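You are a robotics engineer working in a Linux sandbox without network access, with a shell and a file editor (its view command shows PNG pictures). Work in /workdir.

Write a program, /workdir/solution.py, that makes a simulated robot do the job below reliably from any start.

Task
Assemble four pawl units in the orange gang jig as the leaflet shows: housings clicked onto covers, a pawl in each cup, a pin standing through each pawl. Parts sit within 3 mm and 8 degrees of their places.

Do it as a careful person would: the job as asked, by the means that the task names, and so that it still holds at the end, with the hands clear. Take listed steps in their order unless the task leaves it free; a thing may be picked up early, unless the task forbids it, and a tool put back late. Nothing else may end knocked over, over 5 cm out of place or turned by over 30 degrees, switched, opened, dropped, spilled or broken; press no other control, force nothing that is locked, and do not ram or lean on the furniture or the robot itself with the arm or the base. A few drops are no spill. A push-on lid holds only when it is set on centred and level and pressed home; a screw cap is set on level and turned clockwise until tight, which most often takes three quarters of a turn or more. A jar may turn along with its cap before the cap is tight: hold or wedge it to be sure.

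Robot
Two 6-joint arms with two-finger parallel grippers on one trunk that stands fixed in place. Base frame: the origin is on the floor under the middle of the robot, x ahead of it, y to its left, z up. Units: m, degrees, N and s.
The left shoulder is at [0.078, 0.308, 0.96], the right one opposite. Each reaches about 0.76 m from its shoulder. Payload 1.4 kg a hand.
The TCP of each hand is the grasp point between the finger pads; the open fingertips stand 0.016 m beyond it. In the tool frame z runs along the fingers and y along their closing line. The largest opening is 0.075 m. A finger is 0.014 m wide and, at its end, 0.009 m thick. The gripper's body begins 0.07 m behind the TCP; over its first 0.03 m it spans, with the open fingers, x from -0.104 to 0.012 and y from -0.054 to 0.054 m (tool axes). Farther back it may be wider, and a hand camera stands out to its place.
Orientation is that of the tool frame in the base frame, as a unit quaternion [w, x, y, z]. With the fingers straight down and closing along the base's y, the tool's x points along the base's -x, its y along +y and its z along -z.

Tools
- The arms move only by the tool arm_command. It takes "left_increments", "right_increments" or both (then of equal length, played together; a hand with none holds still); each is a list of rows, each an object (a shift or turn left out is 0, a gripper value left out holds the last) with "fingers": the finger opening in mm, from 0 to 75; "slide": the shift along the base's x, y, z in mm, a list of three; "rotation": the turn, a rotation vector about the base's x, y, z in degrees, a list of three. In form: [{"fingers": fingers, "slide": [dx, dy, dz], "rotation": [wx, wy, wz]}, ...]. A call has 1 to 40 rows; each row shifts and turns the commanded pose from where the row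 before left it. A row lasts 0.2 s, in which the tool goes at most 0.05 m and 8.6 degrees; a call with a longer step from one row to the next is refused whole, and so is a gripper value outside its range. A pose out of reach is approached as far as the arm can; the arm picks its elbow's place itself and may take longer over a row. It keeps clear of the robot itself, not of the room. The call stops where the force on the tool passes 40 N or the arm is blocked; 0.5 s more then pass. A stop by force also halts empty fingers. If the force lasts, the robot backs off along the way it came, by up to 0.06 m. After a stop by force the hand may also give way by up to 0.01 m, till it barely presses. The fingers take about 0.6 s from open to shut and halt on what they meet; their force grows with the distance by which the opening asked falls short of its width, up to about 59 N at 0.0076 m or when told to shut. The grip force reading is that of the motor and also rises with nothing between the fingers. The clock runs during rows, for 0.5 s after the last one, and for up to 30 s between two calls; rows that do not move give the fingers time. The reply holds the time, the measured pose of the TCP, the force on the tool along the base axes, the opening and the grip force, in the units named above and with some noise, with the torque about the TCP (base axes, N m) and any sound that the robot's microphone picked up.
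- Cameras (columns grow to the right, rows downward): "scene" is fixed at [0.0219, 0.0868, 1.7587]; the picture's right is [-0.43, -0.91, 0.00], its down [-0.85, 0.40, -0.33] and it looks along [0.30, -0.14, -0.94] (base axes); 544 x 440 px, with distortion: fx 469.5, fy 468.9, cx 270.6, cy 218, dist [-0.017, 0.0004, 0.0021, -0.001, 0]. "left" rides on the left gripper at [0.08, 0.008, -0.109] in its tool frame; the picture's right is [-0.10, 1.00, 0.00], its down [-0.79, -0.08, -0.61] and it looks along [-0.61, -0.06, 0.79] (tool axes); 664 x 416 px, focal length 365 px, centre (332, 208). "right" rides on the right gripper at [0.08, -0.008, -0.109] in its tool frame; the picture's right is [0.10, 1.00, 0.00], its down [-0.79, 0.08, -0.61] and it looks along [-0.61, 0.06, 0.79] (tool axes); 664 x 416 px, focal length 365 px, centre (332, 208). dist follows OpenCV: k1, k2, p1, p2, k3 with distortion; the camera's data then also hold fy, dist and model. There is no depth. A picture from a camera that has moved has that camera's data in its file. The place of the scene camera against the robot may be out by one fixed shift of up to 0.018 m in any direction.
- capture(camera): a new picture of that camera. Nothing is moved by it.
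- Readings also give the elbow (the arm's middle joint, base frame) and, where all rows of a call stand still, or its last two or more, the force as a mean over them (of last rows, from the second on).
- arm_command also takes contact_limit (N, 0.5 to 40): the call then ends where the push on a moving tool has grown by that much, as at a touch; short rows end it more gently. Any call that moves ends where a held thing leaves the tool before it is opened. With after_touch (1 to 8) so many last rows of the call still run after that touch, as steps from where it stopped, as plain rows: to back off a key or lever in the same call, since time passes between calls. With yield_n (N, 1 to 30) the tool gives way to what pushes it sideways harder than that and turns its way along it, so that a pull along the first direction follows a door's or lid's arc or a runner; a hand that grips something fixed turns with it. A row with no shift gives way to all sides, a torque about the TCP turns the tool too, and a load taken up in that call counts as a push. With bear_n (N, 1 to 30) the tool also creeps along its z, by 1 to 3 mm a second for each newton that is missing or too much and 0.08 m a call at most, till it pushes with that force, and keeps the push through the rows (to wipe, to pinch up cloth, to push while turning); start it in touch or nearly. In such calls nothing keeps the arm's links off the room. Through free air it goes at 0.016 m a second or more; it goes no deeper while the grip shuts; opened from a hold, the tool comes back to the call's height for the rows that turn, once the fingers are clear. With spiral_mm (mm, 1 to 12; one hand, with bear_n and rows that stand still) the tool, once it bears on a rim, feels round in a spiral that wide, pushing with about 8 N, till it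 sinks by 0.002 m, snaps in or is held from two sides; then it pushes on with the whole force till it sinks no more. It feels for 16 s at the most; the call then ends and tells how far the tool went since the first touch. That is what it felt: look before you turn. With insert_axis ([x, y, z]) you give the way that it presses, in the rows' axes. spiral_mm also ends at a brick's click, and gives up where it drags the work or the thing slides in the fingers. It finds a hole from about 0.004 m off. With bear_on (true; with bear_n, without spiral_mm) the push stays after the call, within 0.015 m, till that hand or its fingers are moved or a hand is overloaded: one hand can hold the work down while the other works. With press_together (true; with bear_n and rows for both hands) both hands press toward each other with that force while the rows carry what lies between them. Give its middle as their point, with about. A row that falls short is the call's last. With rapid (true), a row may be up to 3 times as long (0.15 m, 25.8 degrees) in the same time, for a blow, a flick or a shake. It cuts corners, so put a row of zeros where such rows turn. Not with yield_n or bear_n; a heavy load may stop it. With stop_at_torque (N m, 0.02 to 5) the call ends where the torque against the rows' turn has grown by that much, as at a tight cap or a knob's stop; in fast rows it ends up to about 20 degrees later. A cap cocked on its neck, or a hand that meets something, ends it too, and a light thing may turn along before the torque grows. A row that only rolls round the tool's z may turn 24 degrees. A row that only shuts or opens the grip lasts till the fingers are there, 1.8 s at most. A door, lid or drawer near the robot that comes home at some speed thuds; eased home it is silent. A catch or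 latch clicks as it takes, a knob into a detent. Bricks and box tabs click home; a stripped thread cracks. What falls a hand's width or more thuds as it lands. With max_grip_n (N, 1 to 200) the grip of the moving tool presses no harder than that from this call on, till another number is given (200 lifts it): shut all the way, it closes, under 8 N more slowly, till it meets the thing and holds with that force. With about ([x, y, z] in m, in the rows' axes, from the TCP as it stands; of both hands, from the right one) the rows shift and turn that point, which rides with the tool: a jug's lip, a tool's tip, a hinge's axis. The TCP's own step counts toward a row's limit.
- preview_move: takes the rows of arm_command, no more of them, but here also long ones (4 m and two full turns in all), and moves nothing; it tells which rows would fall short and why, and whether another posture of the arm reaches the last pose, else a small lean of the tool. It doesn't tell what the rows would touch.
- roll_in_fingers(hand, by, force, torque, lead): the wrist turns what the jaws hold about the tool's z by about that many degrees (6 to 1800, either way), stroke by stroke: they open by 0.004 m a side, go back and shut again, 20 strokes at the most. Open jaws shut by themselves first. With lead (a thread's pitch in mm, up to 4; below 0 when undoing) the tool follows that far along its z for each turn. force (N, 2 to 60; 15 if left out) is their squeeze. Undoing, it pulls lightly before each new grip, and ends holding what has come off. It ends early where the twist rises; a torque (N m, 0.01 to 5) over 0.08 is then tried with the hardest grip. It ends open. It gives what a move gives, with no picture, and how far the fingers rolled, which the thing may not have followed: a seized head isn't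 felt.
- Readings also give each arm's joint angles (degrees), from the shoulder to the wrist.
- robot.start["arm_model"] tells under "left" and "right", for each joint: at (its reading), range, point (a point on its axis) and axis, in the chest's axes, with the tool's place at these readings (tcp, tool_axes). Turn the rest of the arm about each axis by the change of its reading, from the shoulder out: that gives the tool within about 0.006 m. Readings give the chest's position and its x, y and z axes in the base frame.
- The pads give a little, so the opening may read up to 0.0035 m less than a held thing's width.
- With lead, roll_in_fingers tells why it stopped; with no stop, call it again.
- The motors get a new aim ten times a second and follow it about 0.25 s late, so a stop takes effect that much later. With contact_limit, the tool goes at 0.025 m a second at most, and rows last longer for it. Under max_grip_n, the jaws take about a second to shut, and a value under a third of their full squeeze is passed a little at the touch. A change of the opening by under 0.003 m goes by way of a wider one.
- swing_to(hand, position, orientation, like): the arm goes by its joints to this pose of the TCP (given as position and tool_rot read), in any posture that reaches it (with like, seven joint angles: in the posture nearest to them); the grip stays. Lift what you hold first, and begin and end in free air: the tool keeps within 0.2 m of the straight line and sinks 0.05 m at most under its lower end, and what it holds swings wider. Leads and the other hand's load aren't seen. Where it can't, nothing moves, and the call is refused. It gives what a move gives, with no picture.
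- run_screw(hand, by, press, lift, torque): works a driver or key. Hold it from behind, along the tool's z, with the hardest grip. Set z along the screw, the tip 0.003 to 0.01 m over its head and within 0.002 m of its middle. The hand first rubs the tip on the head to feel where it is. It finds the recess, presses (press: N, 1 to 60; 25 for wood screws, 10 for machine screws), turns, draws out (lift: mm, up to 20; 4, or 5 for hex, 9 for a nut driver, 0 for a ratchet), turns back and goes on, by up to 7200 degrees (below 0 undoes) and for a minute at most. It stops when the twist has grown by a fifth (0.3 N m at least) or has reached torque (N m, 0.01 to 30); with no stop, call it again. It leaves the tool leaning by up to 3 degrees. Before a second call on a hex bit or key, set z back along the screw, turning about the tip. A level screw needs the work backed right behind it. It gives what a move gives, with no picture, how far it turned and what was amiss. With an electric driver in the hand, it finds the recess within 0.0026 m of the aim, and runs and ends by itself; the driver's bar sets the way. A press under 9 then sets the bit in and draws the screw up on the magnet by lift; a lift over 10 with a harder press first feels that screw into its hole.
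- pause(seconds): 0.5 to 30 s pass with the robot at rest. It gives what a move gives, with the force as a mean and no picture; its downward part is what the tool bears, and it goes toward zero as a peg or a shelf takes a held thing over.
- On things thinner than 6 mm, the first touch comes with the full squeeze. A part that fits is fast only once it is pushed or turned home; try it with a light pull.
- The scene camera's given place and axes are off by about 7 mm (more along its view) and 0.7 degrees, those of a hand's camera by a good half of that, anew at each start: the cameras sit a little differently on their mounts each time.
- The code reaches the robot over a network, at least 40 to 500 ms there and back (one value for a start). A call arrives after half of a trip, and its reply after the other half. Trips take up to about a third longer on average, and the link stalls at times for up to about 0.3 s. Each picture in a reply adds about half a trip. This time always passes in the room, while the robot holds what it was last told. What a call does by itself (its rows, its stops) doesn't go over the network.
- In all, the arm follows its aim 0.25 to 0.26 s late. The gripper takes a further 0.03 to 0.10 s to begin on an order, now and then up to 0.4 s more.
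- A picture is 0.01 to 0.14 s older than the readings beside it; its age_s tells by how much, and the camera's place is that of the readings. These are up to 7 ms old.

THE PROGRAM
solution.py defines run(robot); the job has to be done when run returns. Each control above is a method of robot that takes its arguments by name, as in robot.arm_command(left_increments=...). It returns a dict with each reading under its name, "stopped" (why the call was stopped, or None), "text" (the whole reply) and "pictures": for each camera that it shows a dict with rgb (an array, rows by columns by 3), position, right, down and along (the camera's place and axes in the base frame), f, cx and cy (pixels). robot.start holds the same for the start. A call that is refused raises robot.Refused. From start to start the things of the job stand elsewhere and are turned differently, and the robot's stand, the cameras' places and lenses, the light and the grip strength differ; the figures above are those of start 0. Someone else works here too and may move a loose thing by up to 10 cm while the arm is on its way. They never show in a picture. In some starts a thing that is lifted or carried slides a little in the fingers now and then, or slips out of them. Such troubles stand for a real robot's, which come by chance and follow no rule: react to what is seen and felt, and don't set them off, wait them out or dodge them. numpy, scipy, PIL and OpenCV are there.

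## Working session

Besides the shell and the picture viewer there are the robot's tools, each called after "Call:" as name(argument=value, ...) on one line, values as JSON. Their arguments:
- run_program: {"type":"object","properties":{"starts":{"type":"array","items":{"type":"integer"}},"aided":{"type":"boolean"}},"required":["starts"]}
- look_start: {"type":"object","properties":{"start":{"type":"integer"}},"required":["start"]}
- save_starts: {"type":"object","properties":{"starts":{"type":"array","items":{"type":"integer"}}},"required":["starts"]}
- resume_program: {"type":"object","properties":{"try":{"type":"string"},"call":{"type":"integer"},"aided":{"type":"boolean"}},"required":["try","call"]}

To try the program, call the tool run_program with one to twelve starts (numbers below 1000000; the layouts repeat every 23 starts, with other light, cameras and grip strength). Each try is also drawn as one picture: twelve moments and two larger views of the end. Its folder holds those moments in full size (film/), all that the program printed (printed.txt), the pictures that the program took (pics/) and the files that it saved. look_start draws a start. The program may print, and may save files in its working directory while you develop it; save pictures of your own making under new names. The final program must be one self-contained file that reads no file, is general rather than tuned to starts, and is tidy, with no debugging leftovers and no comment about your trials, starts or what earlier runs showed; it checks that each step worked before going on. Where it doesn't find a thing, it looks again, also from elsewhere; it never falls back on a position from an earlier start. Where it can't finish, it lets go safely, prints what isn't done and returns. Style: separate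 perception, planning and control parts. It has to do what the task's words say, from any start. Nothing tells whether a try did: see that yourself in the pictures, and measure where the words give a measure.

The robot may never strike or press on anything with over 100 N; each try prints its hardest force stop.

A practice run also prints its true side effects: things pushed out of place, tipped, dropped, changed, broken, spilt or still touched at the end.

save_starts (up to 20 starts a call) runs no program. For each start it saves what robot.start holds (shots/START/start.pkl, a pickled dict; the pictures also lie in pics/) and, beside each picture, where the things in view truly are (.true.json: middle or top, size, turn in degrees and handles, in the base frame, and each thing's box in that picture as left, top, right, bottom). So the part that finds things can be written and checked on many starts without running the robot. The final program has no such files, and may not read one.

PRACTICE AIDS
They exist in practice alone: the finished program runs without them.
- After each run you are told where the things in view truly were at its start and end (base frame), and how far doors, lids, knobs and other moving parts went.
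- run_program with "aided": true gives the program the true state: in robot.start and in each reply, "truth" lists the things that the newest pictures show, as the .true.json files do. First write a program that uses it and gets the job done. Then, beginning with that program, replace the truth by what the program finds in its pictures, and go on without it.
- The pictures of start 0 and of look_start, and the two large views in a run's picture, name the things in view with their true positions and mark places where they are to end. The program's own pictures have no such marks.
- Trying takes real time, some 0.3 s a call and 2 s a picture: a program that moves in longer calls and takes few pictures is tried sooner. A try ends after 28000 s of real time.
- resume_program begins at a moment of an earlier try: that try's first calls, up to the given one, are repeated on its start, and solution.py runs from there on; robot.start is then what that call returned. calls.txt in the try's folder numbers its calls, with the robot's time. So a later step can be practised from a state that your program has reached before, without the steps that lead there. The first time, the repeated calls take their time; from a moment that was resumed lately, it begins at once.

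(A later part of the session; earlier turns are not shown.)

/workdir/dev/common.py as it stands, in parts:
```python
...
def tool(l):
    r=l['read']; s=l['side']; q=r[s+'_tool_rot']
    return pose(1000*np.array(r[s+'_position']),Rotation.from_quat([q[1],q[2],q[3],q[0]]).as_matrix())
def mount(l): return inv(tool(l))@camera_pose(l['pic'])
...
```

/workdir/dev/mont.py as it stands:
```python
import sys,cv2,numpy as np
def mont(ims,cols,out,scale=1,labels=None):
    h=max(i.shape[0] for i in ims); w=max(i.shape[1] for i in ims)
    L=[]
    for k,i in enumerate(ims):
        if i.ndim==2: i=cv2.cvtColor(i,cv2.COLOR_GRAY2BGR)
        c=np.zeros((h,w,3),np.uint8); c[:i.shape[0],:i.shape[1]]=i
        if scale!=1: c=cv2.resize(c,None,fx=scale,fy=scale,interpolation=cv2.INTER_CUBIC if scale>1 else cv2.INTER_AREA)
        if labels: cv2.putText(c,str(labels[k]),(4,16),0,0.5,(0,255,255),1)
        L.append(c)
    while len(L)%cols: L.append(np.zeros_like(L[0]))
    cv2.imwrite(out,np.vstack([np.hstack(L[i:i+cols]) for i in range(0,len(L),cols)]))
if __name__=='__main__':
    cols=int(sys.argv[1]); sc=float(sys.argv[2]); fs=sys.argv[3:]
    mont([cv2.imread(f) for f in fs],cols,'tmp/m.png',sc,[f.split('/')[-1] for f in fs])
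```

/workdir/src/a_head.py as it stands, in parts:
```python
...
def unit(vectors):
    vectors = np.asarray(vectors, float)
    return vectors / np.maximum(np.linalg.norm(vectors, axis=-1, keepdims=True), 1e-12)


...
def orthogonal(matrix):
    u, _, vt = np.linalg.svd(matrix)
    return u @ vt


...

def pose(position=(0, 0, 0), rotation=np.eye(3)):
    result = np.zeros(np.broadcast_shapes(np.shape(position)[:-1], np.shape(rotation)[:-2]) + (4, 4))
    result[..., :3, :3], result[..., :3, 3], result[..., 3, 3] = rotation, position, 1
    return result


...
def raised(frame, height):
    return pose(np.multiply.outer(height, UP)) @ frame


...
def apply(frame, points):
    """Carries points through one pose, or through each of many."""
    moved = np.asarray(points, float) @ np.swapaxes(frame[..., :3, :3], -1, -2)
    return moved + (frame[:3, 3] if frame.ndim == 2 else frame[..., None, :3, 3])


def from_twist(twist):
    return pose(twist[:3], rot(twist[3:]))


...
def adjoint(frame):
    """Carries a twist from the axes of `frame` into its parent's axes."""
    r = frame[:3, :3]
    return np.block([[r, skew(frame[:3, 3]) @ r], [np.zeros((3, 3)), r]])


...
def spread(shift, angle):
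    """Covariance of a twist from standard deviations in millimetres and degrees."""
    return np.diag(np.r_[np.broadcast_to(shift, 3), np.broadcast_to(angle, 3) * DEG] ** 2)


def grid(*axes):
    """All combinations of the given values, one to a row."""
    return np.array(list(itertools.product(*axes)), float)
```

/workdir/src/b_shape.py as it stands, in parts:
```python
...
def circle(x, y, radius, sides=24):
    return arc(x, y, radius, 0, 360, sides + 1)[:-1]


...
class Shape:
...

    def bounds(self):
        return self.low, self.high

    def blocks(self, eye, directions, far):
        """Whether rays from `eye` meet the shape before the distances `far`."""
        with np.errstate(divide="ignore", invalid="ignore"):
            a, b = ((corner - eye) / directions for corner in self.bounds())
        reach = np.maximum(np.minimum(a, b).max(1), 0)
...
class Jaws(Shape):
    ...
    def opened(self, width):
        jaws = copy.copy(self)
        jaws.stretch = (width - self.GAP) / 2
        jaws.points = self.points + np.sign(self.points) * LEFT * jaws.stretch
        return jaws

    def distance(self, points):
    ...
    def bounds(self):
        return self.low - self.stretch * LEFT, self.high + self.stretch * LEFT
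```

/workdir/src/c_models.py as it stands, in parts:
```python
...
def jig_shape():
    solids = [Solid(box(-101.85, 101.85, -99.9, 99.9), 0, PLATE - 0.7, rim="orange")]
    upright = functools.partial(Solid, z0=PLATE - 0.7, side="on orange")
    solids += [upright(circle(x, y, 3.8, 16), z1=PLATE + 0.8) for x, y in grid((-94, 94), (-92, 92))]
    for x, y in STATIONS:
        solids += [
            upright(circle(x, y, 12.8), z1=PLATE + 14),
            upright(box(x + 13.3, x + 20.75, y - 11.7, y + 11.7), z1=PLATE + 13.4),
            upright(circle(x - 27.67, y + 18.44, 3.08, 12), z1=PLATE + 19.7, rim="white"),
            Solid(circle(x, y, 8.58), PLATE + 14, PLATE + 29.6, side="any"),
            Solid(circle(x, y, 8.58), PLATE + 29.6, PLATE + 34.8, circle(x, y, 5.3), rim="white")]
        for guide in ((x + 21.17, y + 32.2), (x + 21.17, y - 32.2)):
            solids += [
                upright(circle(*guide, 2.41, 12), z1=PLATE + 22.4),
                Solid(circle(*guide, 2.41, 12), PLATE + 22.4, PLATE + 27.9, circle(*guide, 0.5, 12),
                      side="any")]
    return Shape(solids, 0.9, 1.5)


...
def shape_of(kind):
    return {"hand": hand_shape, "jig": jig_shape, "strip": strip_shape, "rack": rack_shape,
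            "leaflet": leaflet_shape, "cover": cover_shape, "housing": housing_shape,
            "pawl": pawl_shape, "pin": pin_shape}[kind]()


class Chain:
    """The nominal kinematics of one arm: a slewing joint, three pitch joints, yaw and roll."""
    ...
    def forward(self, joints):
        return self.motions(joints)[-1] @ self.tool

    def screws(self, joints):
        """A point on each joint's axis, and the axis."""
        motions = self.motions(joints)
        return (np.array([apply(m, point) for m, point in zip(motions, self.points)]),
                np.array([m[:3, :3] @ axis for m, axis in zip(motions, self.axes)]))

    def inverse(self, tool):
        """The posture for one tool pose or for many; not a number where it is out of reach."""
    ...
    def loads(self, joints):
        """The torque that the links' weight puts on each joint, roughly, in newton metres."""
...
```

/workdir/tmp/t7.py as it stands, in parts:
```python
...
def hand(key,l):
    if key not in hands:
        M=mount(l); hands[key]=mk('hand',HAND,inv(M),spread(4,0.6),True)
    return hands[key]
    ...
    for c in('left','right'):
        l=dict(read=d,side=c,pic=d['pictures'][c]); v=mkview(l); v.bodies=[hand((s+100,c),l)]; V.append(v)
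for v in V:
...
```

View /workdir/tmp/a.png

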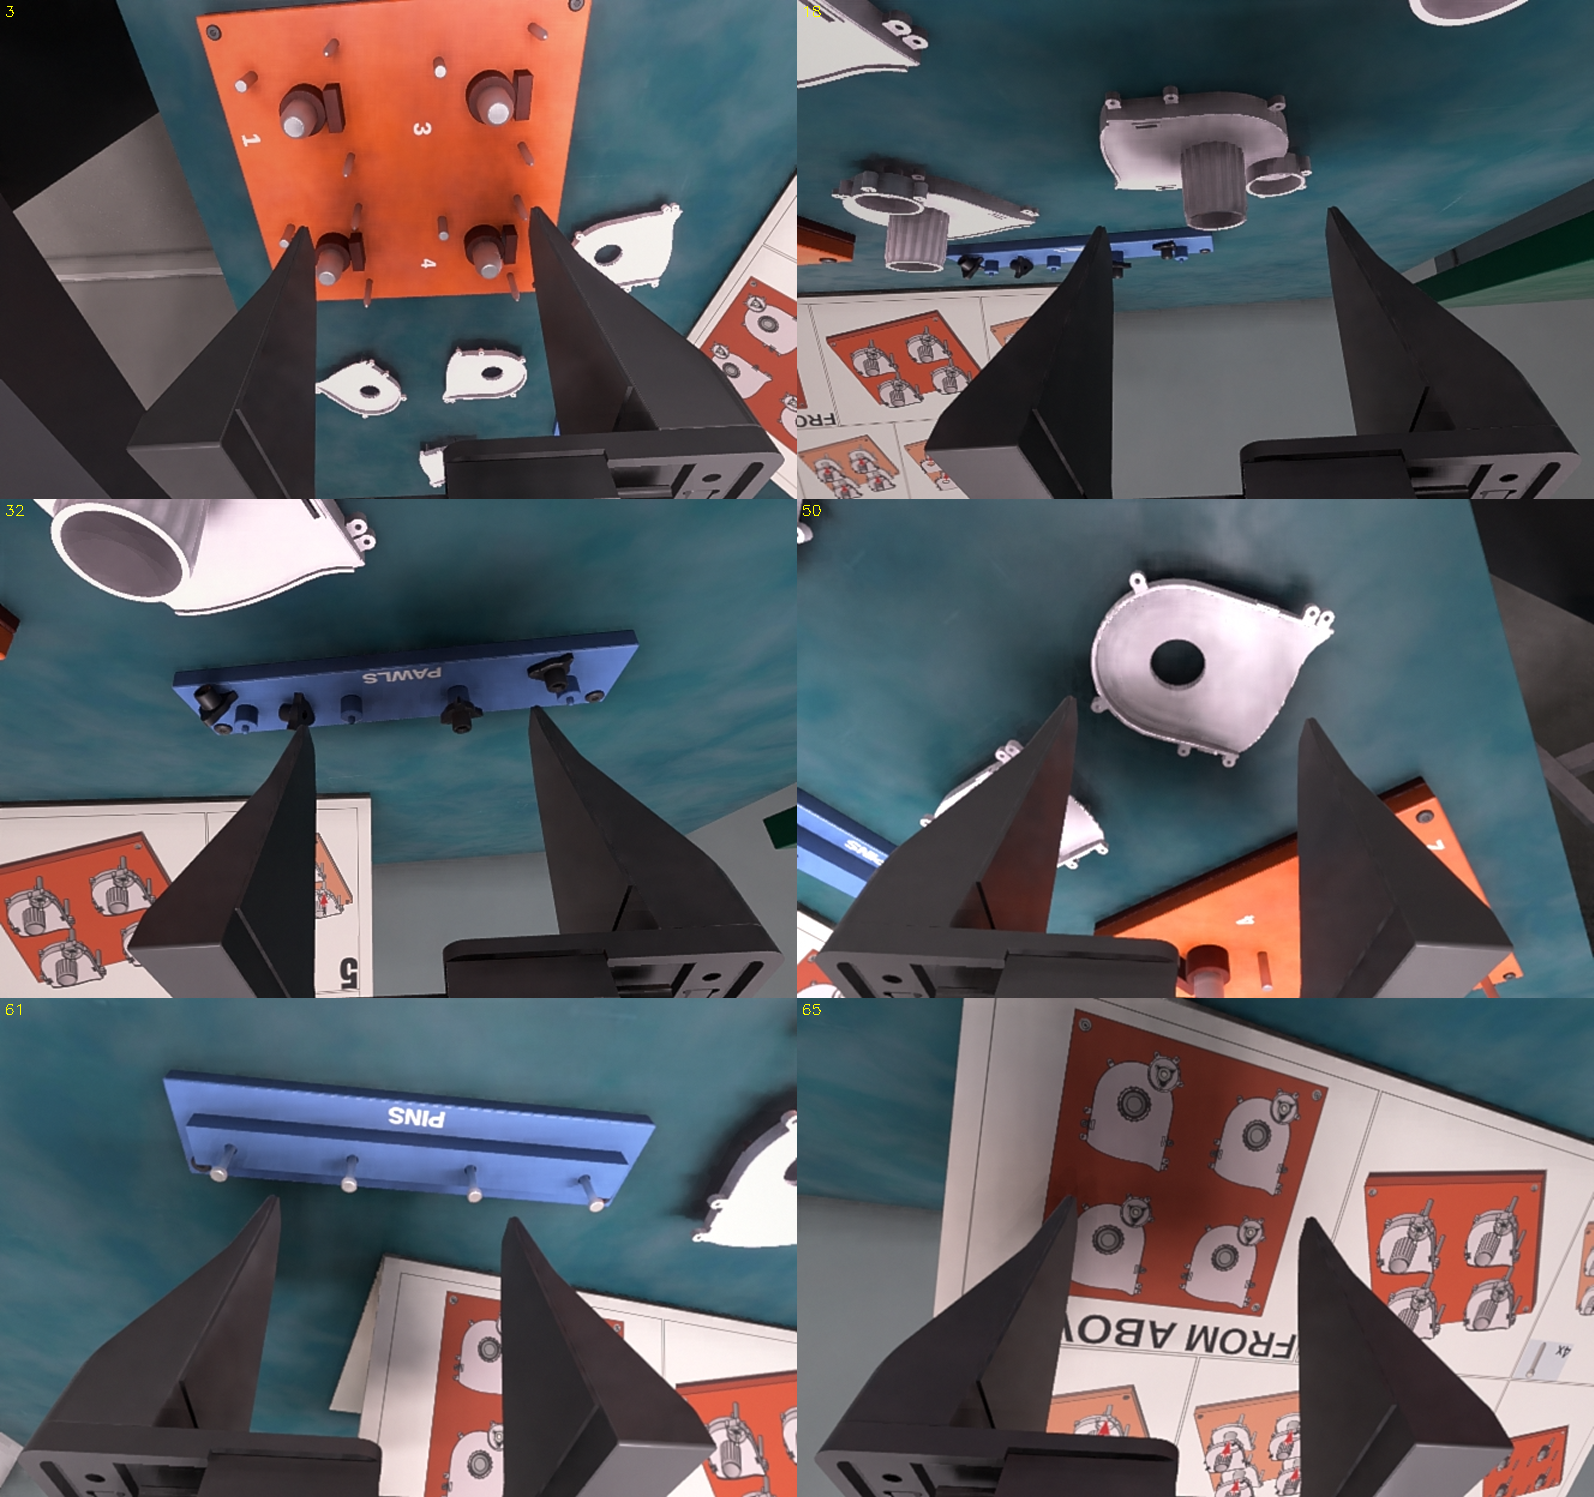

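```bash
cd /workdir && cat > src/d_track.py <<'E'


# ============================================================================
# Perception
# ============================================================================

class Values:
    """Estimated numbers."""

    def __init__(self, values):
        self.values = np.array(values, float)
        self.size = self.values.size

    def nudge(self, change):
        self.values = self.values + change.reshape(self.values.shape)


class Placed:
    """Something with an estimated pose."""

    size = 6

    def __init__(self, frame):
        self.pose = frame

    def nudge(self, change):
        self.pose = self.pose @ from_twist(change)


class Body(Placed):
    """A thing of known shape. While a hand carries it, its pose is given in that camera's axes."""

    def __init__(self, kind, frame, carrier=None):
        super().__init__(frame)
        self.kind, self.shape, self.carrier = kind, shape_of(kind), carrier

    @property
    def middle(self):
        return apply(self.pose, self.shape.middle)


class Belief:
    """One joint Gaussian over the errors of all that is estimated."""

    def __init__(self):
        self.nodes, self.cov = [], np.zeros((0, 0))

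    def span(self, *nodes):
        starts = dict(zip(self.nodes, np.cumsum([0] + [node.size for node in self.nodes])))
        return np.concatenate([starts[node] + np.arange(node.size) for node in nodes])

    def of(self, *nodes):
        span = self.span(*nodes)
        return self.cov[np.ix_(span, span)]

    def tie(self, node, noise, parents=()):
        """Makes a node's error the sum of noise and of its parents' errors, each through a matrix."""
        if node not in self.nodes:
            self.nodes.append(node)
            self.cov = np.pad(self.cov, (0, node.size))
        rows, own = np.zeros((node.size, len(self.cov))), self.span(node)
        for parent, matrix in parents:
            rows[:, self.span(parent)] += matrix
        cross = rows @ self.cov
        self.cov[own], self.cov[:, own] = cross, cross.T
        self.cov[np.ix_(own, own)] = cross @ rows.T + noise

    def loosen(self, node, noise):
        self.tie(node, noise, [(node, np.eye(node.size))])

    def drop(self, node):
        own = self.span(node)
        self.cov = np.delete(np.delete(self.cov, own, 0), own, 1)
        self.nodes.remove(node)

    def update(self, nodes, information, pull):
        """Takes in a measurement of some nodes, given in information form."""
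        span = self.span(*nodes)
        gain = self.cov[:, span] @ np.linalg.inv(np.eye(len(span)) + information @ self.of(*nodes))
        self.cov = self.cov - gain @ information @ self.cov[span]
        self.cov = (self.cov + self.cov.T) / 2
        nudge_all(self.nodes, gain @ pull)

    def measure(self, nodes, rows, residuals, deviations):
        weighted = np.transpose(rows) / np.square(deviations)
        self.update(nodes, weighted @ rows, weighted @ residuals)


def nudge_all(nodes, change):
    for node, part in zip(nodes, np.split(change, np.cumsum([node.size for node in nodes]))):
        node.nudge(part)


def camera_pose(picture):
    return pose(1000 * np.asarray(picture["position"], float),
                orthogonal(np.c_[picture["right"], picture["down"], picture["along"]]))


def tool_pose(reply, side):
    return pose(1000 * np.asarray(reply[side + "_position"], float),
                Rotation.from_quat(np.roll(reply[side + "_tool_rot"], -1)).as_matrix())


class Rig:
    """Where a hand and its camera truly are, given what the motors read.

    Each link is off its motor by an offset, a sag under load, a share of the gear's play and a
    remainder that wanders as the arm moves. Every picture refines these.
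    """

    PLAY = 0.145 * DEG
    WANDER = np.array([0.08, 0.1, 0.1, 0.15, 0.15, 0.15]) * DEG

    def __init__(self, belief, start, side):
        self.belief, self.chain = belief, Chain(start, side)
        self.mount = inv(tool_pose(start, side)) @ camera_pose(start["pictures"][side])
        self.hand = Body("hand", inv(self.mount), side)
        self.errors = Values([np.zeros(6), np.zeros(6), (1, 0, 0, 0, 0.7, 0.7), np.zeros(6)])
        self.table = Values([740.0])
        self.joints, self.play, self.held = self.chain.posture(tool_pose(start, side)), np.zeros(6), None
        deviations = np.r_[np.full(6, 2 * DEG), np.full(6, 0.3 * DEG), np.full(6, 0.3), self.WANDER]
        belief.tie(self.errors, np.diag(deviations ** 2))
        belief.tie(self.table, np.diag([12.0 ** 2]))
        lever = adjoint(self.mount)
        belief.tie(self.hand, lever @ spread(4.5, 0.4) @ lever.T)
        self.open_to(1000 * start[side + "_width"])

    def open_to(self, width):
        self.width, self.hand.shape = width, shape_of("hand").opened(width)

    def follow(self, read_tool):
        joints = self.chain.posture(read_tool)
        travel = np.abs(joints - self.joints) / DEG
        self.joints, self.play = joints, self.play_at(joints)
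        self.unsettle(np.exp(-travel / 3 - np.linalg.norm(travel) / 40))

    def unsettle(self, kept):
        """Forgets all but a share of what is known of the wandering remainder."""
        scale = np.r_[np.ones(18), np.broadcast_to(kept, 6)]
        self.errors.values = self.errors.values * scale.reshape(4, 6)
        noise = np.r_[np.zeros(18), self.WANDER ** 2] * (1 - scale ** 2)
        self.belief.tie(self.errors, np.diag(noise), [(self.errors, np.diag(scale))])

    def play_at(self, joints):
        return np.clip(self.play - (joints - self.joints), -self.PLAY, self.PLAY)

    def causes(self, joints):
        return np.array([np.ones(6), self.chain.loads(joints), self.play_at(joints), np.ones(6)])

    def links(self, joints):
        return joints + (self.errors.values * self.causes(joints)).sum(0)

    def tool(self, joints=None):
        return raised(self.chain.forward(self.links(self.joints if joints is None else joints)),
                      -self.table.values[0])

    def camera(self):
        return self.tool() @ inv(self.hand.pose)

    def camera_parents(self):
        """How the camera's pose hangs on what is estimated."""
        links = self.links(self.joints)
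        points, axes = self.chain.screws(links)
        to_camera = adjoint(self.hand.pose @ inv(self.chain.forward(links)))
        by_link = to_camera @ np.c_[np.cross(points, axes), axes].T
        return [(self.errors, np.hstack([by_link * cause for cause in self.causes(self.joints)])),
                (self.table, -to_camera[:, 2:3]), (self.hand, -adjoint(self.hand.pose))]

    def rough_postures(self, tools):
        """What the motors would read with the hand at many poses, to within a degree."""
        return self.chain.inverse(raised(tools, self.table.values[0])) + self.joints - self.links(self.joints)

    def posture(self, tool):
        """What the motors will read once the hand has gone from here to this pose."""
        links, joints = self.chain.posture(raised(tool, self.table.values[0])), self.joints
        for _ in range(12):
            joints = joints + links - self.links(joints)
        return joints


def sample(image, pixels):
    pixels = np.asarray(pixels, np.float32)
    return cv2.remap(image, pixels[..., 0], pixels[..., 1], cv2.INTER_LINEAR, borderMode=cv2.BORDER_REPLICATE)


def ramp(values, low, high):
    return np.clip((values - low) / (high - low), 0, 1)


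class View(Placed):
    """One picture of a hand's camera, with that camera's estimated pose."""

    CUES = {"white": (0.1, 0.45, 0.45), "orange": (1, 0, 0), "blue": (0, 0, 1), "dark": (-0.2, -0.4, -0.4),
            "on orange": (-1, 0, 0), "any": (0.33, 0.33, 0.33)}

    def __init__(self, picture, frame, side):
        super().__init__(frame)
        self.side, self.rgb = side, np.asarray(picture["rgb"], np.float32)
        self.focal = float(picture["f"])
        self.centre = np.array([picture["cx"], picture["cy"]], float) - 0.5
        self.limit = np.array([self.rgb.shape[1] - 1, 0.82 * self.rgb.shape[0]])
        self.clear = np.ones(self.rgb.shape[:2], np.float32)
        self.images, self.scores = {}, {}

    def pixels(self, points):
        """Projects points that are given in the camera's axes."""
        return points[..., :2] / np.maximum(points[..., 2:], 1) * self.focal + self.centre

    def project(self, points):
        return self.pixels(apply(inv(self.pose), points))

    def inside(self, pixels, margin=0):
        """Whether pixels lie in the part of the picture that the palm leaves free."""
        return np.all((pixels >= margin) & (pixels <= self.limit - margin), axis=-1)

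    def shows(self, pixels):
        return self.inside(pixels, 2) & (sample(self.clear, np.atleast_2d(pixels)[None]
                                                if pixels.ndim < 3 else pixels).reshape(pixels.shape[:-1]) > 0.99)

    def to_camera(self, body):
        return body.pose if body.carrier else inv(self.pose) @ body.pose

    def mask_out(self, bodies):
        """Notes which pixels the hand and its load cover."""
        covered = np.zeros(self.rgb.shape[:2], np.uint8)
        for body in bodies:
            for corners in body.shape.lumps():
                outline = np.clip(self.pixels(apply(body.pose, corners)), -3000, 3000)
                cv2.fillConvexPoly(covered, cv2.convexHull(np.round(outline).astype(np.int32)), 1)
        self.clear = 1 - cv2.dilate(covered, np.ones((9, 9), np.uint8)).astype(np.float32)

    def cue(self, name, blur=0):
        """A grey picture in which the named material is brighter than what lies around it."""
        if (name, blur) not in self.images:
            self.images[name, blur] = cv2.GaussianBlur(self.cue(name), (0, 0), blur) if blur \
                else self.rgb @ np.float32(self.CUES[name])
        return self.images[name, blur]


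def hidden(view, points, bodies, beyond=False):
    """Whether bodies lie in front of points (in the camera's axes), or anywhere on their sight lines."""
    distance = np.linalg.norm(points, axis=1)
    rays = points / distance[:, None]
    blocked = np.zeros(len(points), bool)
    for body in bodies:
        frame = view.to_camera(body)
        middle, back = apply(frame, body.shape.middle), inv(frame)
        open_rays = np.nonzero(~blocked & (middle @ middle - (rays @ middle) ** 2 < body.shape.radius ** 2))[0]
        if len(open_rays):
            blocked[open_rays] = body.shape.blocks(back[:3, 3], rays[open_rays] @ back[:3, :3].T,
                                                   np.inf if beyond else distance[open_rays])
    return blocked


class Edges:
    """The edge samples of one body that a view shows, about one to three pixels."""

    def __init__(self, view, body, girth, others):
        self.view, self.body, self.girth = view, body, girth
        shape, frame = body.shape, view.to_camera(body)
        back = frame[:3, :3].T
        points, first, second = apply(frame, shape.points), shape.first @ back, shape.second @ back
        facing_first, facing_second = (first * points).sum(1) < 0, (second * points).sum(1) < 0
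        across = np.cross(unit(points), shape.tangents @ back)
        extent = np.linalg.norm(across, axis=1) * shape.length * view.focal / np.maximum(points[:, 2], 1)
        usable = np.where(shape.rim, facing_second, facing_first != facing_second)
        usable &= (points[:, 2] > 15) & view.inside(view.pixels(points), 4)
        index = np.nonzero(usable)[0]
        index = index[np.diff(np.r_[0, np.cumsum(extent[index])] // (1.5 if shape.radius < 20 else 3)) > 0]
        points, rim, across = points[index], shape.rim[index, None], unit(across[index])
        flank = np.where(rim, shape.first[index] * (1, 1, 0) @ back, first[index] + second[index])
        across *= np.sign((across * flank).sum(1))[:, None]
        lift = 1.3 * shape.voxel
        outer = points + lift * np.where(rim, unit(flank) / 2 + second[index], across)
        keep = ~hidden(view, outer - lift / 2 * unit(points), [body])
        keep[keep] = ~hidden(view, outer[keep] - 1.5 * unit(points[keep]), others)
        if shape.dark:
            beside = points + np.maximum(1.5 * lift, 0.004 * points[:, 2:]) * across
            keep[keep] = ~hidden(view, beside[keep], [b for b in (body, *others) if b.shape.dark], beyond=True)
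        if keep.any() and not body.carrier:
            keep[keep] = view.shows(view.pixels(points[keep]))
        self.index, self.across = index[keep], across[keep] @ back.T
        self.extent = np.maximum(extent[self.index], 1.5 if shape.radius < 20 else 3)
        self.cues = shape.cues[self.index]
        self.project()

    def project(self):
        """Projects the samples anew; `rows` gives their shift in pixels per twist and girth of the body."""
        view, shape, frame = self.view, self.body.shape, self.view.to_camera(self.body)
        rotation = frame[:3, :3]
        local = shape.points[self.index] + self.girth.values * self.across
        points = apply(frame, local)
        self.pixels, self.depth = view.pixels(points), points[:, 2]
        along = view.pixels(points + 0.1 * shape.tangents[self.index] @ rotation.T) - self.pixels
        outward = view.pixels(points + 0.1 * self.across @ rotation.T) - self.pixels
        normals = unit(along[:, ::-1] * (1, -1))
        self.normals = normals * np.where((normals * outward).sum(1) < 0, -1, 1)[:, None]
        scaled = self.normals * view.focal / points[:, 2:]
        by_point = np.c_[scaled, -(scaled * points[:, :2]).sum(1) / self.depth] @ rotation
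        self.rows = np.c_[by_point, np.cross(local, by_point), view.focal / self.depth]

    def greys(self, pixels, blur=0):
        """Each sample's cue at a row of pixels."""
        greys = np.zeros(pixels.shape[:2], np.float32)
        for cue in set(self.cues):
            greys[self.cues == cue] = sample(self.view.cue(cue, blur), pixels[self.cues == cue])
        return greys

    def slide(self, deviation):
        """Offsets along the normals after the one shift of the whole outline that suits the picture best."""
        steps = np.linspace(-3, 3, 2 * int(min(2 * deviation, 16)) + 1) * deviation
        shifts = grid(steps, steps)
        gain = np.median(self.depth) / self.depth
        blur = 1 if deviation < 10 else 2
        pixels = self.pixels[:, None] + gain[:, None, None] * shifts
        inner, outer = (self.greys(pixels + k * blur * self.normals[:, None], blur) for k in (-1.5, 1.5))
        step = np.clip(8 * (inner - outer) / (np.abs(inner) + np.abs(outer) + 50), -1, 1)
        step[self.cues == "any"] = np.abs(step[self.cues == "any"]) / 2
        merit = self.extent @ step / self.extent.sum() - 0.012 * (shifts ** 2).sum(1) / deviation ** 2
        return gain * (self.normals @ shifts[merit.argmax()]), np.full(len(gain), ramp(merit.max(), 0.1, 0.5))

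    def search(self, reach):
        """Offset in pixels along the normal, and strength, of the likeliest edge at each sample."""
        reach = np.broadcast_to(reach, len(self.index))[:, None]
        half = int(2 * reach.max()) + 6
        offsets = np.arange(-half, half + 1) * 0.5
        line = self.pixels[:, None] + offsets[:, None] * self.normals[:, None]
        sideways = (self.normals[:, ::-1] * (1, -1) * np.minimum(self.extent / 3, 1.5)[:, None])[:, None]
        profile = sum(self.greys(line + k * sideways) for k in (-1, 0, 1)) / 3
        slope = -2 * ndimage.gaussian_filter1d(profile, 1.2, axis=1, order=1)
        slope[self.cues == "any"] = np.abs(slope[self.cues == "any"])
        contrast = slope / (np.abs(ndimage.gaussian_filter1d(profile, 3, axis=1)) + 25)
        peak = (slope >= np.roll(slope, 1, 1)) & (slope > np.roll(slope, -1, 1)) & (np.abs(offsets) <= reach)
        merit = (peak & self.view.inside(line, 1)) * np.sqrt(np.clip(contrast, 0, 0.4)) \
            * np.exp(-(offsets / reach) ** 2)
        rows, best = np.arange(len(line)), np.clip(merit.argmax(1), 1, 2 * half - 1)
        before, at, after = (slope[rows, best + k] for k in (-1, 0, 1))
        fine = np.clip((before - after) / np.minimum(before - 2 * at + after, -1e-6) / 2, -1, 1)
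        return offsets[best] + fine / 2, ramp(contrast[rows, best], 0.025, 0.095) * (merit[rows, best] > 0)

    def agreement(self):
        """The length of edge, in pixels, that the picture bears out, and the length that it should."""
        offsets, strength = self.search(2.0)
        return np.array([np.minimum(1, 2 * strength) * np.exp(-(offsets / 1.2) ** 2) @ self.extent,
                         self.extent.sum()])


class Fit:
    """Trial poses for views and bodies, under which the bodies' edges lie on the pictures'.

    `shares` tells for each body how much of its visible edge was found, `lengths` how long that edge is.
    """

    REACHES = (9, 7, 5, 3.5, 2.5, 2, 2)

    def __init__(self, scene, views, bodies):
        self.belief = scene.belief
        self.nodes = [*views, *bodies, *dict.fromkeys(scene.girths[body.kind] for body in bodies)]
        self.prior = self.belief.of(*self.nodes)
        self.state = np.zeros(len(self.prior))
        self.information, self.pull = np.zeros_like(self.prior), np.zeros(len(self.prior))
        saved, edges = [dict(vars(node)) for node in self.nodes], []
        for step, reach in enumerate(self.REACHES):
            if step in (0, 3):
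                edges = [Edges(view, body, scene.girths[body.kind], scene.others(view, body))
                         for view in views for body in bodies]
                edges = [edge for edge in edges if len(edge.index) >= 6]
            self._solve([self._measure(edge, reach, slide=step == 0) for edge in edges], reach)
            self._restore(saved)
            nudge_all(self.nodes, self.state)
            for edge in edges:
                edge.project()
        totals = {body: sum((e.agreement() for e in edges if e.body is body), np.zeros(2)) for body in bodies}
        self.lengths = {body: length for body, (_, length) in totals.items()}
        self.shares = {body: found / max(length, 1) for body, (found, length) in totals.items()}
        self.poses = {body: body.pose for body in bodies}
        self._restore(saved)

    def _restore(self, saved):
        for node, fields in zip(self.nodes, saved):
            vars(node).update(fields)

    def _measure(self, edges, reach, slide):
        starts = dict(zip(self.nodes, np.cumsum([0] + [node.size for node in self.nodes])))
        link = np.zeros((7, len(self.state)))
        link[:6, starts[edges.body] + np.arange(6)] = np.eye(6)
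        link[6, starts[edges.girth]] = 1
        if not edges.body.carrier:
            link[:6, starts[edges.view] + np.arange(6)] = -adjoint(inv(edges.view.to_camera(edges.body)))
        deviations = np.sqrt(np.abs((edges.rows @ (link @ self.prior @ link.T) * edges.rows).sum(1)))
        typical = np.percentile(deviations, 70)
        offsets, strength = edges.slide(min(typical, 20)) if slide and typical > 2 \
            else edges.search(np.clip(3 * deviations, 2.5, max(reach, 2.5)))
        weights = strength * edges.extent / 3 / max(1.0, edges.extent.sum() / 600) ** 0.5
        pixel = np.median(edges.depth) / edges.view.focal
        slop = np.diag(np.r_[[0.25 * pixel] * 3, [0.25 * pixel / edges.body.shape.radius] * 3, 0.2 * pixel] ** 2)
        return link, edges.rows, offsets + edges.rows @ link @ self.state, weights, slop, slide and typical > 2

    def _solve(self, measurements, reach):
        """Robust least squares; `slop` keeps any one outline from counting as exact."""
        for scale in reach * np.array([0.6, 0.4, 0.3, 0.25]):
            self.information, self.pull = np.zeros_like(self.prior), np.zeros(len(self.prior))
            for link, rows, offsets, weights, slop, slid in measurements:
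                misfit = (offsets - rows @ link @ self.state) / scale * (not slid)
                weighted = rows.T * (weights / (1 + misfit ** 2) ** 2 / max(0.5, reach / 4) ** 2)
                soft = link.T @ np.linalg.inv(np.eye(7) + weighted @ rows @ slop * (100 if slid else 1))
                self.information += soft @ weighted @ rows @ link
                self.pull += soft @ weighted @ offsets
            self.state = self.prior @ np.linalg.solve(np.eye(len(self.state)) + self.information @ self.prior,
                                                      self.pull)

    def commit(self):
        self.belief.update(self.nodes, self.information, self.pull)
E
python3 - <<'E'
import re
s=open('/workdir/src/b_shape.py').read()
s=s.replace('''    def bounds(self):
        return self.low, self.high
''','''    def bounds(self):
        return self.low, self.high

    def lumps(self):
        """The corners of each solid."""
        return [np.r_[solid.low, solid.high] for solid in self.solids if not solid.bore]
''')
s=s.replace('''        jaws.points = self.points + np.sign(self.points) * LEFT * jaws.stretch
        return jaws
''','''        jaws.points, jaws.skin = jaws.stretched(self.points), jaws.stretched(self.skin)
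        jaws.radius = self.radius + jaws.stretch
        return jaws

    def stretched(self, points):
        return points + np.sign(points) * LEFT * self.stretch

    def lumps(self):
        return [self.stretched(corners) for corners in super().lumps()]
''')
open('/workdir/src/b_shape.py','w').write(s)
E
cat > tmp/w2.py <<'E'
import pickle,sys,cv2,numpy as np
sys.path.insert(0,'dev')
from mont import mont
ims=[];lab=[]
for s in list(range(0,24)):
    st=pickle.load(open(f'shots/{s}/start.pkl','rb'))
    side='left' if s%2 else 'right'
    ims.append(st['pictures'][side]['rgb'][:,:,::-1]);lab.append(s)
mont(ims,5,'tmp/a.png',0.58,labels=lab)
print({k:(v if k!='rgb' else 0) for k,v in st['pictures']['left'].items()})
E
python3 tmp/w2.py; head -20 runs/006_start11/calls.txt; ls runs/006_start11/pics | head -8;ls runs/007_start11/pics | head
```

```text
{'position': array([0.2058, 0.43  , 1.0834]), 'right': array([0.0955, 0.9954, 0.0101]), 'down': array([ 0.7897, -0.082 ,  0.608 ]), 'along': array([ 0.606 , -0.0501, -0.7938]), 'f': 364.9, 'cx': 332.0, 'cy': 208.0, 'age_s': 0.014, 'rgb': 0}
1 1.8 s arm_command
2 3.6 s arm_command
3 5.9 s arm_command
4 7.0 s arm_command
5 7.1 s capture
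6 8.4 s arm_command
7 8.6 s capture
8 9.9 s arm_command
9 10.0 s capture
10 11.2 s arm_command
11 11.3 s capture
12 12.7 s arm_command
13 12.8 s capture
14 14.0 s arm_command
15 14.1 s capture
16 15.4 s arm_command
17 15.6 s capture
18 16.8 s arm_command
19 17.8 s arm_command
20 18.8 s arm_command
000_left.json
000_left.png
000_right.json
000_right.png
000_scene.json
000_scene.png
006_left.json
006_left.png
000_left.json
000_left.png
000_right.json
000_right.png
000_scene.json
000_scene.png
```

View /workdir/tmp/a.png

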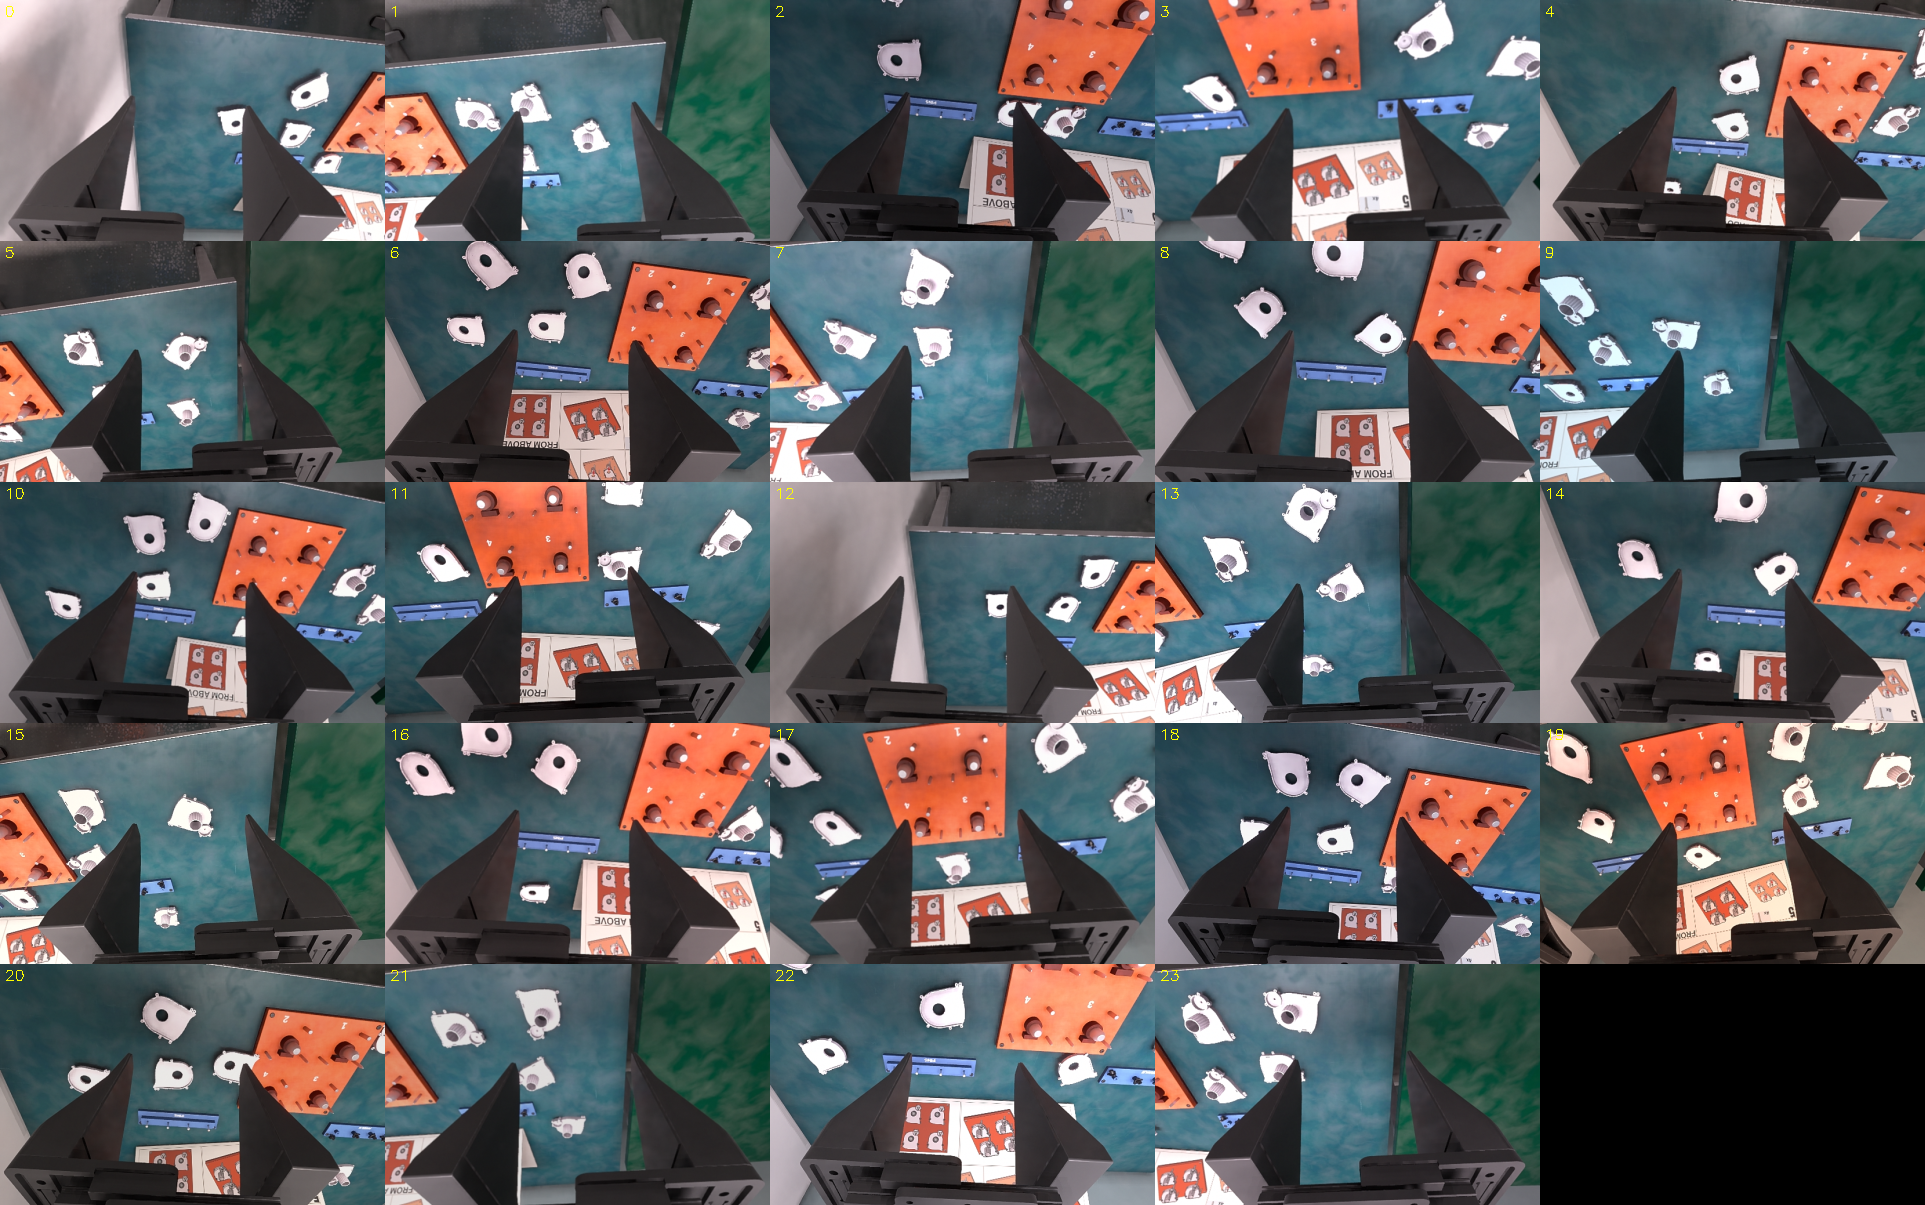

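```bash
cd /workdir && python3 - <<'E'
s=open('/workdir/src/d_track.py').read()
s=s.replace("0.82 * self.rgb.shape[0]","0.76 * self.rgb.shape[0]")
s=s.replace('''        return self.inside(pixels, 2) & (sample(self.clear, np.atleast_2d(pixels)[None]
                                                if pixels.ndim < 3 else pixels).reshape(pixels.shape[:-1]) > 0.99)
''','''        column, row = np.moveaxis(np.clip(pixels, 0, self.limit).astype(int), -1, 0)
        return self.inside(pixels, 2) & self.clear[row, column]
''')
s=s.replace("self.clear = np.ones(self.rgb.shape[:2], np.float32)","self.clear = np.ones(self.rgb.shape[:2], bool)")
s=s.replace("self.clear = 1 - cv2.dilate(covered, np.ones((9, 9), np.uint8)).astype(np.float32)","self.clear = cv2.dilate(covered, np.ones((9, 9), np.uint8)) == 0")
s=s.replace('''        return self.images[name, blur]

''','''        return self.images[name, blur]

    def material(self, name):
        """How surely each pixel shows the named material, from 0 to 1."""
        if name not in self.images:
            red, green, blue = np.moveaxis(cv2.GaussianBlur(self.rgb, (0, 0), 0.8) + 4, -1, 0)
            if name == "orange":
                share = ramp(red / green, 1.25, 1.5) * ramp(red, 35, 60)
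            elif name == "white":
                share = ramp(red / green, 0.8, 0.9) * ramp(red / green, 1.45, 1.25) \\
                    * ramp(blue / green, 1.35, 1.22) * ramp(red, 55, 90)
            elif name == "blue":
                table = (green > 1.25 * red) & (blue > 0.95 * green) & (blue < 1.4 * green) & (green > 40)
                cast = np.median((blue / green)[table]) if table.any() else 1.15
                share = ramp(blue / green / cast, 1.1, 1.24) * ramp(blue, 45, 70)
            else:
                grey = (green + blue) / 2
                around = cv2.morphologyEx(grey, cv2.MORPH_CLOSE, np.ones((45, 45), np.uint8))
                share = ramp(grey / around, 0.62, 0.42)
            self.images[name] = share.astype(np.float32)
        return self.images[name]

''')
open('/workdir/src/d_track.py','w').write(s)
E
cat > dev/lib.py <<'E'
import sys,pickle,os,glob,json,time
sys.path.insert(0,'/workdir/dev')
for _f in sorted(glob.glob('/workdir/src/*.py')):
    exec(compile(open(_f).read(),_f,'exec'))
from mont import mont
np.set_printoptions(precision=2,suppress=True,linewidth=170)
exec(open('/workdir/dev/draw.py').read())
E
cat > dev/draw.py <<'E'
def overlay(scene,view,bodies=None,scale=2,gamma=0.85,crop=None):
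    im=(255*(view.rgb[:,:,::-1]/255)**gamma).astype(np.uint8)
    im=cv2.resize(im,None,fx=scale,fy=scale,interpolation=cv2.INTER_CUBIC)
    if bodies is None: bodies=[b for b in scene.bodies if b.carrier in(None,view.side)]+[scene.rigs[view.side].hand]
    for b in bodies:
        if not len(b.shape.points): continue
        e=Edges(view,b,scene.girths[b.kind],scene.others(view,b))
        if len(e.index)<3: continue
        o,s=e.search(2.0)
        for p,oo,ss in zip(e.pixels,o,s):
            q=np.round(((p+0.5)*scale-0.5)*16).astype(int)
            cv2.circle(im,tuple(q),12,(0,255,0) if ss>0.3 and abs(oo)<0.8 else (255,0,255),-1,cv2.LINE_AA,4)
        f,l=e.agreement(); c=(e.pixels.min(0)*scale).astype(int)
        cv2.putText(im,f'{f/l:.2f}',(int(c[0]),max(12,int(c[1]))),0,0.45,(0,255,255),1)
    if crop is not None:
        x0,x1,y0,y1=[int(c*scale) for c in crop]; im=im[max(0,y0):y1,max(0,x0):x1]
    return im
E
cat > tmp/w2.py <<'E'
exec(open('dev/lib.py').read())
ims=[];lab=[]
for s in list(range(0,24)):
    st=pickle.load(open(f'shots/{s}/start.pkl','rb'))
    side='left' if s%2 else 'right'
    v=View(st['pictures'][side],np.eye(4),side)
    m=v.material('white')[...,None]*(255,255,255)+v.material('orange')[...,None]*(0,100,255)+v.material('blue')[...,None]*(255,60,0)+v.material('dark')[...,None]*(0,160,0)
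    ims.append(np.clip(m,0,255).astype(np.uint8)[:320]);lab.append(s)
mont(ims,5,'tmp/a.png',0.58,labels=lab)
E
python3 tmp/w2.py
```

```text
(no output)
```

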